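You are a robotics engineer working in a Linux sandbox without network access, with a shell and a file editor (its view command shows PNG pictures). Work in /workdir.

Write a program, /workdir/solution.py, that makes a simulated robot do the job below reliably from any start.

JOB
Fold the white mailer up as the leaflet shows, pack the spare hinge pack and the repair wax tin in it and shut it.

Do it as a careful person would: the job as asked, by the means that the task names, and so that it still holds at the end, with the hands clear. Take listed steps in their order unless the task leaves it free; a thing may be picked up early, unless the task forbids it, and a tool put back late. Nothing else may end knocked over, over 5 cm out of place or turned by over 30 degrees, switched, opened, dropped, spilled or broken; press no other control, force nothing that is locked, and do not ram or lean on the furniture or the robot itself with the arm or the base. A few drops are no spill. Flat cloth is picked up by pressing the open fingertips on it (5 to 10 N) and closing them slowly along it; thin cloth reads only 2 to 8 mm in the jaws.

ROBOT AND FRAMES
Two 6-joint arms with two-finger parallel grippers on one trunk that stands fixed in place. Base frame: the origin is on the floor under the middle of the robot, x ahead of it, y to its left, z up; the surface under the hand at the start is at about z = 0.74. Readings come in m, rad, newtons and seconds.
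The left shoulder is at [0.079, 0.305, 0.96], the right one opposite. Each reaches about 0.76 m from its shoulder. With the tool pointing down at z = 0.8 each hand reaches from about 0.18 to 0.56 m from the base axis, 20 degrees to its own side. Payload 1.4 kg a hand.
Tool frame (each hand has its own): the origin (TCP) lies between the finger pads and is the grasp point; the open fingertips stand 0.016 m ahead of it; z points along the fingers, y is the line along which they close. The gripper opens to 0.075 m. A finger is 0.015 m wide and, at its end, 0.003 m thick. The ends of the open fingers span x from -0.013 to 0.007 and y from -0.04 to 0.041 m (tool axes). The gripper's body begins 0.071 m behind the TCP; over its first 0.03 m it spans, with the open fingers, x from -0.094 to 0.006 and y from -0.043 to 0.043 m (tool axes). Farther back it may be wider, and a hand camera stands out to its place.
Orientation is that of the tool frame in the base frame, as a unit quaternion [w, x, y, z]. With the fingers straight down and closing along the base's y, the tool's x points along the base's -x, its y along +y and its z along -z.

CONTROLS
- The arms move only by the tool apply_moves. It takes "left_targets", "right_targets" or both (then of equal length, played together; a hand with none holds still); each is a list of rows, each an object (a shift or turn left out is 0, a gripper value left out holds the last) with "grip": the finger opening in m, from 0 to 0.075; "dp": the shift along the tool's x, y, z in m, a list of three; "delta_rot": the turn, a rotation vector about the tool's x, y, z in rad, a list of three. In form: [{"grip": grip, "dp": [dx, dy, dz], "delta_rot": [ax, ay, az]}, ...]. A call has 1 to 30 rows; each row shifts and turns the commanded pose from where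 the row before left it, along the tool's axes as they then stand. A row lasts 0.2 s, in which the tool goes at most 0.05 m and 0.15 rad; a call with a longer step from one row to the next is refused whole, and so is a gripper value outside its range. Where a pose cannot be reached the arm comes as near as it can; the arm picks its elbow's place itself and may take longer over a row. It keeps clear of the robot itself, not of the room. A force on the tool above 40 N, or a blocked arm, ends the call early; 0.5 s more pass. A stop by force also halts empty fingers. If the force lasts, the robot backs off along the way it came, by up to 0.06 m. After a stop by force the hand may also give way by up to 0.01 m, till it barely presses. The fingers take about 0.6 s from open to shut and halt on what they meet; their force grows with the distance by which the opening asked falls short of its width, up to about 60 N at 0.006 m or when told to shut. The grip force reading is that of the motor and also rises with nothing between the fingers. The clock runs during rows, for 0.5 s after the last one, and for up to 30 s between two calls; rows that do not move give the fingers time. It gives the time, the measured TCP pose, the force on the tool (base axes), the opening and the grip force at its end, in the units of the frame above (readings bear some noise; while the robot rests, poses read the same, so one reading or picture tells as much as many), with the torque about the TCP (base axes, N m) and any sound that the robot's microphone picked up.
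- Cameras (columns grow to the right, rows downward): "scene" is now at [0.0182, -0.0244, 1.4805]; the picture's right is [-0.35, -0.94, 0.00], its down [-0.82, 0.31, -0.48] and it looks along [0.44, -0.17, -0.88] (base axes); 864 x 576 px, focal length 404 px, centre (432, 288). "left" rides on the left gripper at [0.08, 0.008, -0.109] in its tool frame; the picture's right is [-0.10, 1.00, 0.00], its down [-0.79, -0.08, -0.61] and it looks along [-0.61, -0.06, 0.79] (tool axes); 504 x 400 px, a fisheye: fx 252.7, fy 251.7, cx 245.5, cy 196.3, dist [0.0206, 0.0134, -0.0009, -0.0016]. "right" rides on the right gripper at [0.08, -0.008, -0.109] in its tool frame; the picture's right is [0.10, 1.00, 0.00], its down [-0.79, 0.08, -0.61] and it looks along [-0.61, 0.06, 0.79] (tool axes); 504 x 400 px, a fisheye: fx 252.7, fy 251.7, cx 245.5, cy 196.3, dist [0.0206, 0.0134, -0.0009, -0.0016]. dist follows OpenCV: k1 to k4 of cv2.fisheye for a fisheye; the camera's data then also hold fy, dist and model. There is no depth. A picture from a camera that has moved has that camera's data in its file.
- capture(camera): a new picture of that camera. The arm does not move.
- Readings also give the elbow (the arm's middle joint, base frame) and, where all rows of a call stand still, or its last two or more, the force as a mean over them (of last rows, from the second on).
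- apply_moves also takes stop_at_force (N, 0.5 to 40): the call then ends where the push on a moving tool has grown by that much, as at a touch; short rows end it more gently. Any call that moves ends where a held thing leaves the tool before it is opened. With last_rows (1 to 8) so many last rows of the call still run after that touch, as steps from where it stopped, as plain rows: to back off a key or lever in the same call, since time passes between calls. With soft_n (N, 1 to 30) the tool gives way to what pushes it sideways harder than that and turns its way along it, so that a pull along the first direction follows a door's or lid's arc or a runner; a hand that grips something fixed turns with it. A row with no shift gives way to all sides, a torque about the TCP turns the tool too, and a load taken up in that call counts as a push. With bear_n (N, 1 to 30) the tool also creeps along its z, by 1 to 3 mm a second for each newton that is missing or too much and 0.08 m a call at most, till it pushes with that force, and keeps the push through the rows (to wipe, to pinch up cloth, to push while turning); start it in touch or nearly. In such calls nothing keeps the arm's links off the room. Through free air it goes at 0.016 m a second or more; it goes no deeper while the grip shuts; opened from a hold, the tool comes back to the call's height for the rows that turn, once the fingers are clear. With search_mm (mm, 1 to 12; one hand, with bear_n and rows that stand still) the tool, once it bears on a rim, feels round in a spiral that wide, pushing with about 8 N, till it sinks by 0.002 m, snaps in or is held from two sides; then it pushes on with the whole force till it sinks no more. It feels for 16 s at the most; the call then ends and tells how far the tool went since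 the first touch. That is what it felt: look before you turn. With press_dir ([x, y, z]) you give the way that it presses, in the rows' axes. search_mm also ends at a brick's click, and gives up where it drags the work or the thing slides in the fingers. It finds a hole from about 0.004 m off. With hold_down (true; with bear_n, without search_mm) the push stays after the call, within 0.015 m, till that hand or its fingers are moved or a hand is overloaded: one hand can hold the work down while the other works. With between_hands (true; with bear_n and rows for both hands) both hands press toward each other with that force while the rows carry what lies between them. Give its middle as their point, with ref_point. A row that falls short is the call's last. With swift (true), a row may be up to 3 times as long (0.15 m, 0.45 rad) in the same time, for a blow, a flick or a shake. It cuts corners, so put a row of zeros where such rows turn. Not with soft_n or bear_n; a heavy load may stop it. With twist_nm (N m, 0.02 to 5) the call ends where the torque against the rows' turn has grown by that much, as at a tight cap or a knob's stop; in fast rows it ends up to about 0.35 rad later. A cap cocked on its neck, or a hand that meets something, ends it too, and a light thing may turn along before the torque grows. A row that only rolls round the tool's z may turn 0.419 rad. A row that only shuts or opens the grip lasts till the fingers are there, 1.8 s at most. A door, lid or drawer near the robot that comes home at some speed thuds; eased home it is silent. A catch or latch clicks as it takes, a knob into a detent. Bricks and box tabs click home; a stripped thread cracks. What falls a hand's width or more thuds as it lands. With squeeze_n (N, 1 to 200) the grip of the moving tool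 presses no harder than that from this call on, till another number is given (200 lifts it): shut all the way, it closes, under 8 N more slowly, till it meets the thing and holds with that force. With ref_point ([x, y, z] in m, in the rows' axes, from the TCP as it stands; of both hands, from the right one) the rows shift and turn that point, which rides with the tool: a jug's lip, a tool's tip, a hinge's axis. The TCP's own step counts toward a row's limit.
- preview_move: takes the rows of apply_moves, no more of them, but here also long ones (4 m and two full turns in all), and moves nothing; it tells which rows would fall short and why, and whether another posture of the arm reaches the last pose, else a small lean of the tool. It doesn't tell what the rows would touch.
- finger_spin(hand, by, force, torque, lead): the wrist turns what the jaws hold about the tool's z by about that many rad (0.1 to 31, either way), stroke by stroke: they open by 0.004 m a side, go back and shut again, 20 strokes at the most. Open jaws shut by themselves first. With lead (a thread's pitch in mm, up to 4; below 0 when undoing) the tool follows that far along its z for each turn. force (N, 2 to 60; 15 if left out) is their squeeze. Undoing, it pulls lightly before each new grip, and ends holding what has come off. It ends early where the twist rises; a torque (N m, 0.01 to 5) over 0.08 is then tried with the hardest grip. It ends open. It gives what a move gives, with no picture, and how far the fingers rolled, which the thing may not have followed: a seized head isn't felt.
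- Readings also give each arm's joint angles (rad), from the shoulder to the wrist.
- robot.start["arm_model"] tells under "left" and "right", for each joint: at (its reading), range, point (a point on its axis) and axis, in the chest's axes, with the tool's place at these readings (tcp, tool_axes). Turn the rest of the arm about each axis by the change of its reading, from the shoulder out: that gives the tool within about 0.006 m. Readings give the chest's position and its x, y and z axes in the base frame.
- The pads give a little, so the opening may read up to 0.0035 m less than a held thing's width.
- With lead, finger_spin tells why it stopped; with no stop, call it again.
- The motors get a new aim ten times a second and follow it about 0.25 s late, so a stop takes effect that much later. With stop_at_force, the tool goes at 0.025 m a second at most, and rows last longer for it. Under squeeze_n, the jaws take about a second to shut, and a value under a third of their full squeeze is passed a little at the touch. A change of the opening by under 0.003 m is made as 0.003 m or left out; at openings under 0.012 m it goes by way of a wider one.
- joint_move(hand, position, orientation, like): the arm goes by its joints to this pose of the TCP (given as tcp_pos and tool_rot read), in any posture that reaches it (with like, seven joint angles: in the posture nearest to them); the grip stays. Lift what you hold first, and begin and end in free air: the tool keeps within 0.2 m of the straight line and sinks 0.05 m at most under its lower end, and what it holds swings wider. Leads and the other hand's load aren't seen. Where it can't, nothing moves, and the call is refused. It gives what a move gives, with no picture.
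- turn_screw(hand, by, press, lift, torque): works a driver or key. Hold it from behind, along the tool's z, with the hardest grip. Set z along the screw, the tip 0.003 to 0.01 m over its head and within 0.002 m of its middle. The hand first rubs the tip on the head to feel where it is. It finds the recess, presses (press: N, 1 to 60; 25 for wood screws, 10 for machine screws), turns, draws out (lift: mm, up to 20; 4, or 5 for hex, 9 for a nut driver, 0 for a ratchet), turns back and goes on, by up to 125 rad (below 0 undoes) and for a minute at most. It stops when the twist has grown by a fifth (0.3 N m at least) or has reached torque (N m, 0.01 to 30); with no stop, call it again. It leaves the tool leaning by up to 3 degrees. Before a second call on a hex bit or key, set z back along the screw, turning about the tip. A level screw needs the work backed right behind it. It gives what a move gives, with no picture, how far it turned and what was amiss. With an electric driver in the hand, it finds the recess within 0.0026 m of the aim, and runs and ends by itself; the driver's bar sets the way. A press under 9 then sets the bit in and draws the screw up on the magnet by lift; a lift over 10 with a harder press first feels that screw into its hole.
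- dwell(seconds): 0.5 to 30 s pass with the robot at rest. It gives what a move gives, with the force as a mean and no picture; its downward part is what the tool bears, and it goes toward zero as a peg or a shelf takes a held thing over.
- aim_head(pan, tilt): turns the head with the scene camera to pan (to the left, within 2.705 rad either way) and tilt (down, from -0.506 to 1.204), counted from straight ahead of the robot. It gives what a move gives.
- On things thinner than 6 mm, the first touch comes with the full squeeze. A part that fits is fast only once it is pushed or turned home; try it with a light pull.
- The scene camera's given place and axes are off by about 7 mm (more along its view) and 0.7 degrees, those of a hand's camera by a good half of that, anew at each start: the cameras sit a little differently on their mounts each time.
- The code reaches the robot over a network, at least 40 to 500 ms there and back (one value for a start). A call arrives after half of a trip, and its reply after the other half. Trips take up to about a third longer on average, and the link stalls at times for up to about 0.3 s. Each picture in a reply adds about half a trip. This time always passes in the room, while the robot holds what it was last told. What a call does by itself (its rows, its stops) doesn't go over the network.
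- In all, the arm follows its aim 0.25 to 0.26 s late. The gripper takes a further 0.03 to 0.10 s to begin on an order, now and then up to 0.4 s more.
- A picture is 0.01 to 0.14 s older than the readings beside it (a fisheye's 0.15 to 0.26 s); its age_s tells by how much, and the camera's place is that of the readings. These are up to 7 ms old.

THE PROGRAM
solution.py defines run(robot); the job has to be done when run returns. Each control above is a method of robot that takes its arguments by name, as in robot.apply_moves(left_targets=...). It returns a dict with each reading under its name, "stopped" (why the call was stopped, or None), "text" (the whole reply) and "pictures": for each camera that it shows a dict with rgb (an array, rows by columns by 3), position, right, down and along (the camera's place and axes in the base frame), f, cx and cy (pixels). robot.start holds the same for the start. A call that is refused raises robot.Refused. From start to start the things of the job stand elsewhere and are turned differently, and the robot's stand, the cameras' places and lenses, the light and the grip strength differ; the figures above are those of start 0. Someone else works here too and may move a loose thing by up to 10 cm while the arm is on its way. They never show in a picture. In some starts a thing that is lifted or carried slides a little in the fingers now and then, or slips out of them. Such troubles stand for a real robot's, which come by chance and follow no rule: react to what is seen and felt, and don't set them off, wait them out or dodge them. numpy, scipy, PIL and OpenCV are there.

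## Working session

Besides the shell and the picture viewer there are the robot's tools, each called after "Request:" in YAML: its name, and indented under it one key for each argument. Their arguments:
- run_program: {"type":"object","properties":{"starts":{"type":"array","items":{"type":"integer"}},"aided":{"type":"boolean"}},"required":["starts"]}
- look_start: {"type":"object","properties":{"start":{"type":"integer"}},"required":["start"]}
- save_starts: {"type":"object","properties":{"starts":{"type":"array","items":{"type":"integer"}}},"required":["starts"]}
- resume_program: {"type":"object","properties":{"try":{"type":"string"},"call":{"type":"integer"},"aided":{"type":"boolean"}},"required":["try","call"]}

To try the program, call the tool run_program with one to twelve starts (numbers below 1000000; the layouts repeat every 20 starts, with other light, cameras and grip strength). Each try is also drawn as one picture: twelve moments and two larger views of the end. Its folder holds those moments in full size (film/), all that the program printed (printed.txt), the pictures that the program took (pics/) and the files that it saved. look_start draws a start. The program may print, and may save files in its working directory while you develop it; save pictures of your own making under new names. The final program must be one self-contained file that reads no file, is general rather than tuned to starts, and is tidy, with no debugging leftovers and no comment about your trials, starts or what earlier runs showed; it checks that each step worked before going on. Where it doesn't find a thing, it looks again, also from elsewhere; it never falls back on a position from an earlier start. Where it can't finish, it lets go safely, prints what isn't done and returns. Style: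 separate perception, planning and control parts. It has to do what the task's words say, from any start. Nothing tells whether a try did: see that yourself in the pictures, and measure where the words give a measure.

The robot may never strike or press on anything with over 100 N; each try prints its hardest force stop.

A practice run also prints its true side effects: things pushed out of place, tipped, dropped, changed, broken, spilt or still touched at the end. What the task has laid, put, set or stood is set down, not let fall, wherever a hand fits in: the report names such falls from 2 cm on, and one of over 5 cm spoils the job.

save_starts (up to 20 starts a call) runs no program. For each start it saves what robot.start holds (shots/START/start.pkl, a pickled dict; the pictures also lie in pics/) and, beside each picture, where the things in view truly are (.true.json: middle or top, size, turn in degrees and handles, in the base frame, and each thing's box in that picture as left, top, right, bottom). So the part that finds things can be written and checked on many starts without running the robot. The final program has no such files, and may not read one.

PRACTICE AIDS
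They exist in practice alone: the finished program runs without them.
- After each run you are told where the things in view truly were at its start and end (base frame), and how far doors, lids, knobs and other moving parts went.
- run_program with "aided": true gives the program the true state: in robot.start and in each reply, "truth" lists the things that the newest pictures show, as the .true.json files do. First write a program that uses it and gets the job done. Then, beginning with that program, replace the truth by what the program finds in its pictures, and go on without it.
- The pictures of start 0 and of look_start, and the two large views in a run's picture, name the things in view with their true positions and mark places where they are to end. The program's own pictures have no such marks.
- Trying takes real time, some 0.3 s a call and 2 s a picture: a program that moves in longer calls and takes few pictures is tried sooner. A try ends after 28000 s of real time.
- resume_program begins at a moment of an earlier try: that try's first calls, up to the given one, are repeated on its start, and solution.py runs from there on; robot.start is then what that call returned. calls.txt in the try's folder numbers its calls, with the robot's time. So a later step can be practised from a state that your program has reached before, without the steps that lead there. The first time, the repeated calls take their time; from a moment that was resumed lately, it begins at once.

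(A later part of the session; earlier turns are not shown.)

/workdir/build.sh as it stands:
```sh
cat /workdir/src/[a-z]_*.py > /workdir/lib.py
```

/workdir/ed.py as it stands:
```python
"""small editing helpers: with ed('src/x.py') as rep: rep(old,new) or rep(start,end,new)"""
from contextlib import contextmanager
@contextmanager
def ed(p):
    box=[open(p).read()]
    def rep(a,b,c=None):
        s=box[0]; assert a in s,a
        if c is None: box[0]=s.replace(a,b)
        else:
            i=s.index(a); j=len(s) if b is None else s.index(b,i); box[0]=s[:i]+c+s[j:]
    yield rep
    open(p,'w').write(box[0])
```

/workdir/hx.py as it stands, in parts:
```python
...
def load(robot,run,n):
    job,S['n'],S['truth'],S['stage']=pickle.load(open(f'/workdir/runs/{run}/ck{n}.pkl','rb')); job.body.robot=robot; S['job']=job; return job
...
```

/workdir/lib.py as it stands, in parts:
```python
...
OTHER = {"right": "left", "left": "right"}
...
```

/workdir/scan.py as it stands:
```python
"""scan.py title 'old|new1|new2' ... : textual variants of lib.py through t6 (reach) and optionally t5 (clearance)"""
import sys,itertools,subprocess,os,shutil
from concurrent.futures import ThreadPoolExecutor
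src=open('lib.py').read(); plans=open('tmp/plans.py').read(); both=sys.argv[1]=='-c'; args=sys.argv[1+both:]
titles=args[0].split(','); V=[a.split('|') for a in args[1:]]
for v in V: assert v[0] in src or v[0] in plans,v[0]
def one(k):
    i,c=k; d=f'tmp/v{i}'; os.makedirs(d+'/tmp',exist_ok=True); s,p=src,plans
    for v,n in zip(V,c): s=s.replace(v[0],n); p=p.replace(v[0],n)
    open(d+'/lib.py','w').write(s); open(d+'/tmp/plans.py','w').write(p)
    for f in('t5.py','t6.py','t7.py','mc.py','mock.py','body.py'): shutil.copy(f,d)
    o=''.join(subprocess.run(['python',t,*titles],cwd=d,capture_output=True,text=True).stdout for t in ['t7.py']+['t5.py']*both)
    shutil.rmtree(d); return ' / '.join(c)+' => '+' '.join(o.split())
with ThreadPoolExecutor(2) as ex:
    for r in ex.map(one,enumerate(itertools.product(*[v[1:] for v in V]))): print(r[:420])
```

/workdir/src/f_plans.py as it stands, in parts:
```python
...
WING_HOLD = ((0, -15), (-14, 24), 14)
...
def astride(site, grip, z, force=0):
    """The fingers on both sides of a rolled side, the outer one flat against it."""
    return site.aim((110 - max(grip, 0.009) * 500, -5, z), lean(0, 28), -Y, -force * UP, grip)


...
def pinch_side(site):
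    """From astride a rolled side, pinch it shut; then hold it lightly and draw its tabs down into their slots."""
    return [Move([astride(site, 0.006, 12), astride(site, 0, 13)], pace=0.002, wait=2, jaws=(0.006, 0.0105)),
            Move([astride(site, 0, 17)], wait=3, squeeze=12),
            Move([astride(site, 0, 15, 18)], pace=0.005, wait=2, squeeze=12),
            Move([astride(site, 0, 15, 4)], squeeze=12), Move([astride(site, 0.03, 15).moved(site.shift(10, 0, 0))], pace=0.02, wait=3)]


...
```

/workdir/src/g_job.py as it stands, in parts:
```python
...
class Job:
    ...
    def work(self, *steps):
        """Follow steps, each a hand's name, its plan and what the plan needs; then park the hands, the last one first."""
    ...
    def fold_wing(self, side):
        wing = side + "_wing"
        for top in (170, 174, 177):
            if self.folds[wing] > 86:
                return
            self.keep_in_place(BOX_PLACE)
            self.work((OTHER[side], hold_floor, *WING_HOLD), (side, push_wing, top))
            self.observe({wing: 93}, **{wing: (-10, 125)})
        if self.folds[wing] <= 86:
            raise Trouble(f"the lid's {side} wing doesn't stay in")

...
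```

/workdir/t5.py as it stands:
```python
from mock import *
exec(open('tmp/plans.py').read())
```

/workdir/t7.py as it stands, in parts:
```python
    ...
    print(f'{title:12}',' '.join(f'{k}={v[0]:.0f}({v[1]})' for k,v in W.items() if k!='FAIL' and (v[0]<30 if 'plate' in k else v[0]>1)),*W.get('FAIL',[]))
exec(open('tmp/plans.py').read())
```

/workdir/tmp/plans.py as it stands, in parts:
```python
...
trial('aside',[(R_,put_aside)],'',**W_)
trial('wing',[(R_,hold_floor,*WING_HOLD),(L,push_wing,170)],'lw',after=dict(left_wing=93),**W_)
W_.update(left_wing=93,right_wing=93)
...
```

```bash
cd /workdir && sed -i 's/-5, z), lean(0, 28)/-5, z), lean(0, 26)/; s/astride(site, 0, 15, 18)/astride(site, 0, 15, 15)/' src/f_plans.py && sh build.sh && python scan.py -c 'lift front' '"front": (55, 10, 38, -10)|"front": (55, 10, 38, -10)|"front": (55, 14, 38, -10)|"front": (55, 17, 38, -10)' '(x, 107 * way, CARD / 2), (-cos(slant), -sin(slant), 0), -Y, grip=grip)|(x, 107 * way, CARD / 2), (-cos(slant), -sin(slant), 0), -Y, grip=grip)|(x, 104 * way, CARD / 2), (-cos(slant), -sin(slant), 0), -Y, grip=grip)'
```

```text
"front": (55, 10, 38, -10) / (x, 107 * way, CARD / 2), (-cos(slant), -sin(slant), 0), -Y, grip=grip) => lift front rlean=2(m9) rplate=3(m7) lift front
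"front": (55, 10, 38, -10) / (x, 104 * way, CARD / 2), (-cos(slant), -sin(slant), 0), -Y, grip=grip) => lift front rlean=3(m9) rplate=6(m7) lift front
"front": (55, 14, 38, -10) / (x, 107 * way, CARD / 2), (-cos(slant), -sin(slant), 0), -Y, grip=grip) => lift front rlean=10(m9) rplate=13(m7) lift front m9 | r:ri=4(body@22/23) r:rt=6(body@22/23) m10 | r:rt=9(body@0/23) r:ri=7(body@0/23)
"front": (55, 14, 38, -10) / (x, 104 * way, CARD / 2), (-cos(slant), -sin(slant), 0), -Y, grip=grip) => lift front rlean=11(m9) rplate=16(m7) lift front m9 | r:ri=2(body@22/23) r:rt=5(body@22/23) r:ro=8(body@22/23) m10 | r:rt=7(body@0/23) r:ri=5(body@0/23)
"front": (55, 17, 38, -10) / (x, 107 * way, CARD / 2), (-cos(slant), -sin(slant), 0), -Y, grip=grip) => lift front rlean=13(m9) rplate=18(m2) rm9:q4 rm9:q4 lift front m9 | rq=4(q4) rfloor=5 r:rt=3(body@19/21) r:ri=2(body@19/21) r:ro=5(body@20/21) m10 | r:ro=8(body@0/22) r:rt=5(body@0/22) r:ri=4(body@0/22)
"front": (55, 17, 38, -10) / (x, 104 * way, CARD / 2), (-cos(slant), -sin(slant), 0), -Y, grip=grip) => lift front rlean=13(m9) rplate=18(m2) rm9:q4 rm9:q4 lift front m9 | rq=4(q4) rfloor=4 r:ri=1(body@19/21) r:ro=4(body@20/21) r:rt=1(body@20/21) m10 | r:ro=6(body@0/22) r:rt=4(body@0/22) r:ri=3(body@0/22)
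```

```bash
cd /workdir && sed -i 's/"front": (55, 10, 38, -10)/"front": (55, 12, 38, -10)/; s/(x, 107 \* way, CARD/(x, 106 * way, CARD/' src/f_plans.py && cat > tmp/e.py <<'EOF'
import sys; sys.path.insert(0,'/workdir')
from ed import ed
with ed('src/g_job.py') as rep:
    rep('self.work((OTHER[side], hold_floor, *WING_HOLD), (side, push_wing, top))','self.work((OTHER[side], hold_front_wall), (side, push_wing, top))')
with ed('tmp/plans.py') as rep:
    rep("[(R_,hold_floor,*WING_HOLD),(L,push_wing,170)]","[(R_,hold_front_wall),(L,push_wing,170)]"); rep("'lw',after","'lw F',after")
EOF
python tmp/e.py; sh build.sh; python t5.py wing; python t7.py wing; cat > solution.py <<'EOF'
import sys; sys.path.insert(0,'/workdir')
from hx import *
@guard
def run(robot):
    job=load(robot,'072_start16',779)
    job.fold_wing('left'); job.fold_wing('right')
EOF
```

```text
wing
    m0 | lq=4(q4)
    m4 | l:L=-1(f38@1/2)
    m5 | l:L=-1(f38@0/2)
    m6 | l:L=-1(f38@0/4)
    m7 | l:L=-1(f38@0/9)
    back_off | r:F=-6(f26@0/8)
wing         llean=10(m0)
```

Request:
resume_program:
  try: "072_start16"
  call: 779
  aided: true

```text
start 16: the program ran to its end; ended at 1835 s after 73 calls; force stops 0; side effects: none; picture: runs/075_start16/film.png
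truly, at the start (base frame, m): white mailer middle [0.445, -0.268, 0.741], turned 9.0 degrees; spare hinge pack middle [0.372, 0.167, 0.75], turned 140.0 degrees; white mailer inside top [0.444, -0.264, 0.743], turned 9.0 degrees; repair wax tin middle [0.437, -0.516, 0.749], turned 80.0 degrees; white mailer left lid wing middle [0.293, -0.093, 0.741], turned to 0.0 degrees (shut 90.0, open 0.0); white mailer tuck flap middle [0.398, 0.018, 0.741], turned to -0.0 degrees (shut 90.0, open 0.0); white mailer lid middle [0.413, -0.075, 0.741], turned to 0.0 degrees (shut 90.0, open 0.0); white mailer left front ear middle [0.328, -0.387, 0.741], turned to -0.0 degrees (shut 90.0, open 0.0); white mailer left back ear middle [0.296, -0.194, 0.741], turned to 0.0 degrees (shut 90.0, open 0.0); white mailer left wall top middle [0.27, -0.297, 0.741], turned to 0.0 degrees (shut 90.0, open 0.0); white mailer left inner wall middle [0.236, -0.303, 0.741], turned to 0.0 degrees (shut 90.0, open 0.0); white mailer left outer wall middle [0.306, -0.291, 0.741], turned to 0.0 degrees (shut 90.0, open 0.0); white mailer back wall middle [0.429, -0.171, 0.741], turned to -0.0 degrees (shut 90.0, open 0.0); white mailer front wall middle [0.461, -0.366, 0.741], turned to 0.0 degrees (shut 90.0, open 0.0); white mailer right lid wing middle [0.533, -0.054, 0.741], turned to 0.0 degrees (shut 90.0, open 0.0); white mailer right back ear middle [0.562, -0.15, 0.741], turned to 0.0 degrees (shut 90.0, open 0.0)
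truly, at the end (base frame, m): white mailer middle [0.37, -0.007, 0.741], turned -93.0 degrees; spare hinge pack middle [0.374, 0.031, 0.753], turned 176.0 degrees; white mailer inside top [0.374, -0.007, 0.743], turned -93.0 degrees; repair wax tin middle [0.369, -0.047, 0.752], turned 101.0 degrees; white mailer right wall top middle [0.364, -0.112, 0.807], turned to 88.1 degrees (shut 90.0, open 0.0); white mailer right lid wing middle [0.409, -0.105, 0.873], turned to 92.5 degrees (shut 90.0, open 0.0); white mailer right outer wall middle [0.364, -0.115, 0.774], turned to 89.6 degrees (shut 90.0, open 0.0); white mailer right inner wall middle [0.364, -0.108, 0.775], turned to 91.3 degrees (shut 90.0, open 0.0)
truly, parts that move: white mailer left lid wing turns from 90 (shut) to 0 (open) degrees: 0 at the start, 0 to 168.8 on the way, 89.6 at the end; white mailer tuck flap turns from 90 (shut) to 0 (open) degrees: -0 at the start, -1.2 to -0 on the way, -1.1 at the end; white mailer lid turns from 90 (shut) to 0 (open) degrees: 0 at the start, -1.6 to 10.9 on the way, -1.4 at the end; white mailer left front ear turns from 90 (shut) to 0 (open) degrees: -0 at the start, -0 to -0 on the way, -0 at the end; white mailer left back ear turns from 90 (shut) to 0 (open) degrees: 0 at the start, 0 to 0 on the way, 0 at the end; white mailer left wall top turns from 90 (shut) to 0 (open) degrees: 0 at the start, 0 to 89.7 on the way, 89.7 at the end; white mailer left inner wall turns from 90 (shut) to 0 (open) degrees: 0 at the start, 0 to 89.7 on the way, 89.7 at the end; white mailer left outer wall turns from 90 (shut) to 0 (open) degrees: 0 at the start, 0 to 89.6 on the way, 89.6 at the end
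```

```bash
cd /workdir && cut -c1-150 runs/075_start16/trace.txt
```

```text
779 l push_wing 170
      781 m0 r[64,-66,103] m[2,1,0] P[0,0,0] F[1,0,2] w35.5 
      782 m1 r[63,-67,50] m[1,0,-1] P[0,0,0] F[0,0,2] w35.5 
      783 m2 r[62,-66,42] m[0,1,-1] P[0,0,0] F[2,0,4] w2.4 
      784 m3 r[63,-67,42] m[1,0,-1] P[0,0,-6] F[1,1,11] w2.4 
      786 m0 l[202,88,141] m[0,2,-3] P[0,0,0] F[-2,-5,0] w0.0 
      787 m1 l[140,86,123] m[-2,-1,-1] P[0,0,0] F[2,6,-1] w0.0 
      788 m2 l[89,27,129] m[1,-1,-2] P[-2,1,0] F[2,5,-1] w52.3 
      789 m3 l[79,31,131] m[2,-1,-2] P[-1,1,0] F[3,4,-1] w43.2 
      790 m4 l[71,39,130] m[3,1,-2] P[-1,1,0] F[2,-3,0] w34.6 
      791 m5 l[65,47,130] m[3,1,-2] P[0,0,0] F[2,-5,2] w26.2 
      792 m6 l[60,61,130] m[4,1,-2] P[0,0,0] F[2,-5,1] w11.0 
      793 m7 l[145,10,149] m[-1,0,0] P[0,0,0] F[0,2,-1] w70.1 
   see 390,2,-91(13,5,-0) m84 lw90?
803 r push_wing 170
      805 m0 l[65,-69,104] m[3,-2,1] P[0,0,0] F[1,0,2] w35.0 
      806 m1 l[63,-68,51] m[0,-1,0] P[0,0,0] F[0,0,2] w35.0 
      807 m2 l[62,-68,44] m[-1,-1,1] P[0,0,0] F[2,1,8] w2.4 
      808 m3 l[62,-68,43] m[0,-1,0] P[0,0,-6] F[2,3,10] w2.4 
      810 m0 r[203,89,147] m[2,3,2] P[0,0,0] F[-2,-6,0] w0.0 
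      811 m1 r[140,87,123] m[-1,1,-1] P[0,0,0] F[1,7,-2] w0.0 
      812 m2 r[103,49,129] m[15,21,-2] P[-2,1,0] F[9,7,0] w52.1 
      813 m3 r[98,56,129] m[21,24,-4] P[-1,1,0] F[9,6,0] w43.7 
      814 m4 r[89,66,128] m[21,28,-4] P[-1,1,0] F[9,-1,1] w33.6 
      815 m5 r[73,67,130] m[12,21,-2] P[0,0,0] F[4,-2,1] w25.2 
      816 m6 r[64,73,128] m[9,14,-3] P[0,0,0] F[3,-3,1] w11.5 
      817 m7 r[146,13,149] m[0,3,0] P[0,0,0] F[0,5,-1] w70.1 
   see 383,-2,-93(13,5,-0) m90 rw33
827 r push_wing 174
      829 m0 l[65,-68,104] m[3,-1,1] P[0,0,0] F[1,0,2] w34.6 
      831 m1 l[62,-68,50] m[-1,-1,-1] P[0,0,0] F[0,-1,2] w34.6 
      832 m2 l[61,-67,43] m[-1,0,0] P[0,0,0] F[1,0,7] w2.4 
      833 m3 l[61,-67,42] m[-1,-1,-1] P[0,0,-6] F[0,0,11] w2.4 
      835 m0 r[205,55,142] m[1,0,-3] P[0,0,0] F[-1,-3,0] w0.0 
      836 m1 r[145,56,125] m[2,1,0] P[0,0,0] F[1,4,0] w0.0 
      837 m2 r[87,22,130] m[-1,-1,2] P[-2,1,0] F[3,4,-1] w52.6 
      838 m3 r[79,27,130] m[2,0,0] P[-1,1,0] F[3,3,-2] w43.4 
      839 m4 r[72,35,130] m[4,2,0] P[-1,1,0] F[3,-4,1] w34.3 
      840 m5 r[65,45,129] m[3,3,-2] P[0,0,0] F[2,-4,1] w26.6 
      841 m6 r[61,60,129] m[6,2,-2] P[0,0,0] F[3,-4,1] w9.4 
      842 m7 r[146,4,145] m[0,-2,-1] P[0,0,0] F[0,4,-1] w70.1 
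   see 383,-2,-94(13,5,-1) m80 rw93
```

```bash
cd /workdir && ls && wc -l src/*.py
```

```text
__pycache__
body.py
build.sh
ctl.py
dev.py
dry.py
ed.py
fit.py
full.py
hx.py
last.sh
lib.py
mc.py
mock.py
mont.py
old
p.sh
pics
plot.py
po.py
q.sh
runs
scan.py
shots
solution.py
src
start0
t5.py
t6.py
t7.py
tmp
  111 src/a_geometry.py
   79 src/b_arm.py
  121 src/c_mailer.py
  195 src/d_perception.py
  121 src/d_watch.py
  258 src/e_control.py
  135 src/f_planning.py
  374 src/f_plans.py
  383 src/g_job.py
 1777 total
```

```bash
cd /workdir && cat src/g_job.py
```

```text
# ----------------------------------------------------------------------- job

class Job:
    def __init__(self, robot):
        self.body = Body(robot)
        self.hands = self.body.hands
        self.head = self.blind = self.mailer = None
        self.folds = dict.fromkeys(PANELS, 0.0)
        self.locked = ["base"]

    # Coming and going

    def go(self, posture_angles, *names):
        self.body.move({name: posture(self.hands[name].arm, posture_angles, None) for name in names}, pace=0.045)

    def park(self, *names):
        self.go(PARKED, *names)
        for name in names:
            self.body.anchor(name)

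    def back_off(self, name):
        """Let a hand relax and let go, and draw it back along its fingers or, failing that, upward."""
        hand = self.hands[name]
        for upward in (False, True):
            here = hand.here()
            ways = [here.moved(UP * distance if upward else behind(here, distance)) for distance in (0.09, 0.05, 0.02)]
            try:
                if hand.width > hand.grip + 0.001:
                    opened = here.moved(0, grip=min(hand.width + 0.02, 0.075))
                    self.body.move({name: [here, opened]}, pace=0.015, wait=3)
                away = next((aim for aim in ways if hand.arm.readings_for(aim.tool) is not None), here)
                return self.body.move({name: [here, away]}, pace=0.015)
            except Trouble as trouble:
                print(f"on the way back, {trouble}")

    def retire(self, name, *postures):
        """Bring a hand from its work to its parking place."""
        self.back_off(name)
        for posture_angles in (*postures, PARKED, PARKED):
            try:
                self.go(posture_angles, name)
                if posture_angles == PARKED:
                    return self.body.anchor(name)
            except Trouble as trouble:
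                print(f"on the way back, {trouble}")
        raise Trouble(f"the {name} hand can't be parked")

    @contextmanager
    def using(self, name, *way_back):
        """Whatever befalls a hand's work, the hand is parked afterwards; pictures then tell what was achieved."""
        try:
            yield
        except Trouble as trouble:
            print(trouble)
        finally:
            self.retire(name, *way_back)

    def site(self, side):
        return Site(self.mailer, side, self.folds)

    def work(self, *steps):
        """Follow steps, each a hand's name, its plan and what the plan needs; then park the hands, the last one first."""
        with ExitStack() as parking:
            busy = set()
            for name, plan, *needs in steps:
                if name not in busy:
                    busy.add(name)
                    parking.enter_context(self.using(name, READY))
                    self.go(READY, name)
                self.body.play(name, plan(self.site(name), *needs))

    # Looking

    def look(self):
        picture = self.body.picture("scene")
        if self.head is not None:
            picture.place = self.head
        return picture

    def look_from(self, name):
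        hand, picture = self.hands[name], self.body.picture(name)
        picture.place = hand.tool() @ inverse(hand.arm.tool(hand.q)) @ picture.place @ nudge(hand.arm.errors[12:])
        return picture

    def find_blank(self):
        for _ in range(2):
            found = locate_blank(self.look())
            if found:
                self.mailer = found[0]
                return found[1]
            self.park(*SIDES)
        raise Trouble("the flat mailer isn't in sight")

    def survey(self):
        """Use the flat blank as a gauge for the head camera and for both arms."""
        for _ in range(3):
            self.head = self.find_blank()
            blank, good = self.mailer, True
            for name, hand in self.hands.items():
                views = []
                for q in LOOKOUTS:
                    self.body.move({name: posture(hand.arm, q)}, pace=0.045, wait=2)
                    views.append(HandView(self.body.picture(name), hand.q, hand.ways))
                self.park(name)
                good &= calibrate_arm(hand.arm, views, blank) >= 5
            self.find_blank()
            if good and np.abs(difference(blank, self.mailer)).max() < 0.004:
                return self.centre_frame()
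        raise Trouble("the arms could not be gauged against the flat mailer")

    def centre_frame(self):
        """Shift the head camera's frame onto the arms' readings, by which the robot keeps clear of its trunk."""
        arms, q = [hand.arm for hand in self.hands.values()], np.array(READY)
        shift = np.mean([(arm.tool(q) - arm.true_tool(q))[:3, 3] for arm in arms], axis=0) * [1, 1, 0]
        self.head, self.mailer = pose(place=shift) @ self.head, pose(place=shift) @ self.mailer
        for arm in arms:
            arm.errors[6:9] += shift

    def find(self, thing):
        for _ in range(2):
            found = find_thing(self.look(), thing)
            if found is not None:
                return found
            self.park(*SIDES)
        raise Trouble(f"the {thing.name} isn't in sight")

    def observe(self, *guesses, **loose):
        """See where the mailer is and how it is folded; guesses name folds that may have changed, loose their ranges."""
        free = [name for name in self.folds if name not in self.locked]
        guesses = [{**self.folds, **guess} for guess in (*guesses, {})]
        self.mailer, self.folds, matched = follow_mailer(self.look(), self.blind, self.mailer, guesses, loose, free)
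        return matched

    def observe_lid(self):
        """From above, a lid that stands ajar looks much like a shut one; so a hand looks from the side."""
        guesses = [{**self.folds, "back": 90, "lid": lid, "tuck": tuck} for lid, tuck in ((90, 98), (70, 108), (48, 58), (0, 45))]
        self.observe(*guesses)
        with self.using("right", READY):
            self.go(READY, "right")
            self.body.play("right", side_view(self.site("right")))
            picture = self.look_from("right")
            dark = picture.rgb.max(axis=2) < 0.4 * np.percentile(picture.rgb, 95)
            self.folds = follow_mailer(picture, dark, self.mailer, guesses, dict(lid=(0, 93), tuck=(30, 110)), ["lid", "tuck"])[1]

    # Making room

    def slide(self, name, start, end, force):
        """Press a fingertip on something and draw it over the bench."""
        hand, way = self.hands[name], unit(end - start)
        first, last = (from_above(hand.arm, point) for point in (start, end))
        if first is None or last is None:
            raise Trouble(f"{np.round(start, 3)} is out of reach")
        pull = force * (0.35 * way - UP)
        with self.using(name):
            self.body.play(name, press(first, force, UP * 0.04) + [Move([first.moved(0, push=pull), last.moved(0, push=pull)], pace=0.012)])
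            for _ in range(6):
                short = np.clip((end - hand.tip()) @ way, 0, 0.02)
                if short > 0.003:
                    last = last.moved(way * short, push=pull)
                    self.body.move({name: last}, pace=0.012, wait=1)

    def swing_blank(self, angle):
        name, aims = plan_swing({name: hand.arm for name, hand in self.hands.items()}, self.mailer, angle)
        back = unit(aims[-2].point - aims[-1].point) * 0.008
        with self.using(name):
            self.body.play(name, arrive(aims[0], UP * 0.04) + [Move([aims[0].moved(0, push=-2 * UP)] + aims[1:], pace=0.012),
                                                               Move([aims[-1].moved(back, push=np.zeros(3))], wait=0)])

    def set_aside(self, thing):
        """Slide a thing out of the blank's way, to where its hand can take it later."""
        spot = np.array([0.41, -0.43 * SIDES[thing.hand], BENCH])
        for _ in range(4):
            place = self.find(thing)[:3, 3]
            if np.abs(place - spot).max() < 0.035:
                return
            self.slide(thing.hand, place + UP * thing.size[2], spot + UP * thing.size[2], 5)
        raise Trouble(f"the {thing.name} could not be moved aside")

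    def square_blank(self):
        """Slide and turn the flat blank until it lies before the robot with its lid pointing away."""
        for _ in range(30):
            self.find_blank()
            middle, angle = carry(self.mailer, BLANK_MIDDLE), wrap(yaw_of(FRONT_PLACE) - yaw_of(self.mailer))
            straight = abs(angle) < 0.05
            spot = carry(FRONT_PLACE, BLANK_MIDDLE) if abs(angle) < 0.3 else TURNING_SPOT
            if np.linalg.norm(middle - spot) > (0.009 if straight else 0.022):
                self.slide("right" if middle[1] < 0 else "left", middle + UP * CARD / 1000, spot + UP * CARD / 1000, 14)
            elif not straight:
                self.swing_blank(angle)
            else:
                return
        raise Trouble("the flat mailer could not be brought into place")

    def prepare(self):
        self.body.call("aim_head", pan=0, tilt=1.1)
        self.park(*SIDES)
        self.survey()
        first = self.mailer
        for thing in (PACK, TIN):
            self.set_aside(thing)
        self.square_blank()
        if np.linalg.norm(carry(first, BLANK_MIDDLE) - carry(self.mailer, BLANK_MIDDLE)) > 0.1:
            self.survey()
        self.blind = blind_spots(self.look(), self.mailer)
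        self.observe()

    # Folding

    def keep_in_place(self, target):
        """Take the mailer by its front wall to the target if it stands off it."""
        for _ in range(3):
            off = difference(target, self.mailer)
            if np.linalg.norm(off[:2]) < 0.012 and abs(off[5]) < 0.08:
                return
            self.work(("left", hold_front_wall, target))
            self.observe(front=(60, 105))
        raise Trouble("the mailer could not be brought into place")

    def stand_wall(self, wall):
        lift_hold, push_hold = (("left", hold_flat, *table[wall]) for table in (LIFT_HOLD, PUSH_HOLD))
        push = {"front": push_front_wall, "back": push_back_wall}[wall]
        guesses = [{"base": 0, wall: angle} for angle in (86, 50, 20, 0)]
        guesses += [{"base": angle, wall: angle} for angle in range(8, 36, 3) if wall == "back"]
        top, pushed = 154, False
        for _ in range(8):
            angle = self.folds[wall]
            if angle > 83:
                return
            if angle < 9:
                self.work(lift_hold, ("right", lift_wall, wall))
            else:
                if pushed and angle < 70:
                    self.work(lift_hold, ("right", flatten_ear, wall, angle, 50))
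                top, pushed = min(top + 5 * (angle > 70), 164), True
                self.work(push_hold, ("right", push, top))
            self.observe(*guesses, **{f"{side}_{wall}_ear": (-60, 30) for side in SIDES if pushed}, **{wall: (0, 110)})
        raise Trouble(f"the {wall} wall doesn't stand")

    def fold_ear(self, side, wall):
        ear, push = f"{side}_{wall}_ear", {"front": push_front_ear, "back": push_back_ear}[wall]
        for top in (168, 172, 176):
            self.keep_in_place(BOX_PLACE)
            self.work((OTHER[side], hold_front_wall), (side, push, top))
            self.observe({ear: 93}, back=(60, 100), **{ear: (-45, 125)})
            if self.folds[ear] > 80:
                return
        raise Trouble(f"the {side} {wall} ear doesn't stay in")

    def straighten_back(self):
        for _ in range(2):
            if self.folds["back"] < 83:
                self.work(("left", straighten_back_wall))
                self.observe({"back": 86}, back=(60, 100))

    def fold_side(self, side):
        outer, top, inner = (f"{side}_{part}" for part in ("outer", "top", "inner"))
        other, clicks = OTHER[side], self.body.clicks
        for _ in range(8):
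            if side == "right":
                self.straighten_back()
            self.keep_in_place(BOX_PLACE)
            if self.folds[outer] + self.folds[top] + self.folds[inner] < 14:
                self.work((other, hold_front_wall), (other, tip_box, 7), (side, lift_side), (other, tip_box, 0))
                self.observe({outer: 8, top: 15, inner: 4}, **{outer: (0, 45)})
            else:
                self.work((other, hold_floor, *ROLL_HOLD), (side, roll_side), (other, leave_floor), (side, pinch_side))
                self.observe({outer: 90, top: 84, inner: 96}, *({outer: 50, top: 55, inner: angle} for angle in (52, 25, 5)),
                             {outer: 45, top: 3, inner: 3}, **{outer: (0, 90), inner: (0, 105)})
            if self.folds[outer] > 80:
                break
        else:
            raise Trouble(f"the {side} side doesn't stay rolled")
        walls = [outer, top, inner, f"{side}_front_ear", f"{side}_back_ear"]
        self.folds.update(dict.fromkeys(walls, 90.0))
        self.locked += walls
        for _ in range(3):
            self.work((side, seat_side))
            self.observe()
            if self.body.clicks - clicks >= 2:
                return
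            self.work((side, lock_side))
            self.observe()
        raise Trouble(f"the {side} side's tabs didn't click home")

    # Packing

    def in_box(self, thing):
        place = find_thing(self.look(), thing, BENCH + CARD / 1000, self.mailer[:3, 3])
        return place is not None and np.all(np.abs(self.site("right").local(place[:3, 3])[:2]) < (85, 50))

    def fetch(self, thing, place):
        """Take a thing into the box, once the hand's own camera has seen it lie still."""
        name, hand = thing.hand, self.hands[thing.hand]
        for _ in range(3):
            around = grasp(hand.arm, place, thing)
            self.body.move({name: around.moved(UP * 0.05, free=True)}, pace=0.04, wait=2)
            before, place = place, find_thing(self.look_from(name), thing, near=place[:3, 3])
            if place is None:
                raise Trouble(f"the {thing.name} is no longer under the hand")
            if np.linalg.norm(place[:3, 3] - before[:3, 3]) < 0.012:
                break
        try:
            self.body.play(name, put_in(self.site(name), around, thing))
        except Trouble:
            if hand.width > hand.grip + 0.01 and hand.tip()[2] > BENCH + 0.02:
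                site = self.site(name)
                rise = UP * (BENCH + 0.11 - hand.tip()[2])
                self.body.move({name: hand.here().moved(rise)}, squeeze_n=12)
                self.body.play(name, put_aside(site))
            raise

    def pack(self, thing):
        for _ in range(4):
            self.keep_in_place(BOX_PLACE)
            place = self.find(thing)
            with self.using(thing.hand, READY):
                self.fetch(thing, place)
            self.observe()
            if self.in_box(thing):
                return
        raise Trouble(f"the {thing.name} isn't in the mailer")

    # Shutting

    def fold_wing(self, side):
        wing = side + "_wing"
        for top in (170, 174, 177):
            if self.folds[wing] > 86:
                return
            self.keep_in_place(BOX_PLACE)
            self.work((OTHER[side], hold_front_wall), (side, push_wing, top))
            self.observe({wing: 93}, **{wing: (-10, 125)})
        if self.folds[wing] <= 86:
            raise Trouble(f"the lid's {side} wing doesn't stay in")

    def fold_tuck(self):
        for top in (83, 85, 90):
            self.keep_in_place(BOX_PLACE)
            self.work(("left", hold_side_wall), ("right", bend_tuck, top))
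            self.observe({"tuck": 45}, tuck=(-10, 80))
            if self.folds["tuck"] > 35:
                return
        raise Trouble("the tuck flap doesn't stay bent")

    def shut(self):
        for _ in range(4):
            if self.folds["lid"] < 20:
                self.keep_in_place(BOX_PLACE)
            if self.folds["lid"] > 66:
                self.work(("right", press_lid, min(self.folds["lid"], 85)))
            else:
                self.work(("left", hold_side_wall), ("right", shut_lid))
            self.observe_lid()
            if self.folds["lid"] > 86:
                return
        raise Trouble("the lid doesn't stay shut")

    def stages(self):
        yield "laying the blank out", self.prepare
        yield "standing the front wall up", lambda: self.stand_wall("front")
        yield "standing the back wall up", lambda: (self.keep_in_place(BACK_PLACE), self.stand_wall("back"))
        for side in SIDES:
            for wall in ("back", "front"):
                yield f"folding the {side} {wall} ear in", lambda: self.fold_ear(side, wall)
        for side in SIDES:
            yield f"rolling the {side} side", lambda: self.fold_side(side)
        for thing in (PACK, TIN):
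            yield f"packing the {thing.name}", lambda: self.pack(thing)
        for side in ("left", "right"):
            yield f"folding the lid's {side} wing in", lambda: self.fold_wing(side)
        yield "bending the tuck flap", self.fold_tuck
        yield "shutting the lid", self.shut


def run(robot):
    job = Job(robot)
    for name, stage in job.stages():
        try:
            stage()
        except Trouble as trouble:
            print(f"Not done, from {name} on: {trouble}")
            return
    print("The mailer is folded, packed and shut.")
```

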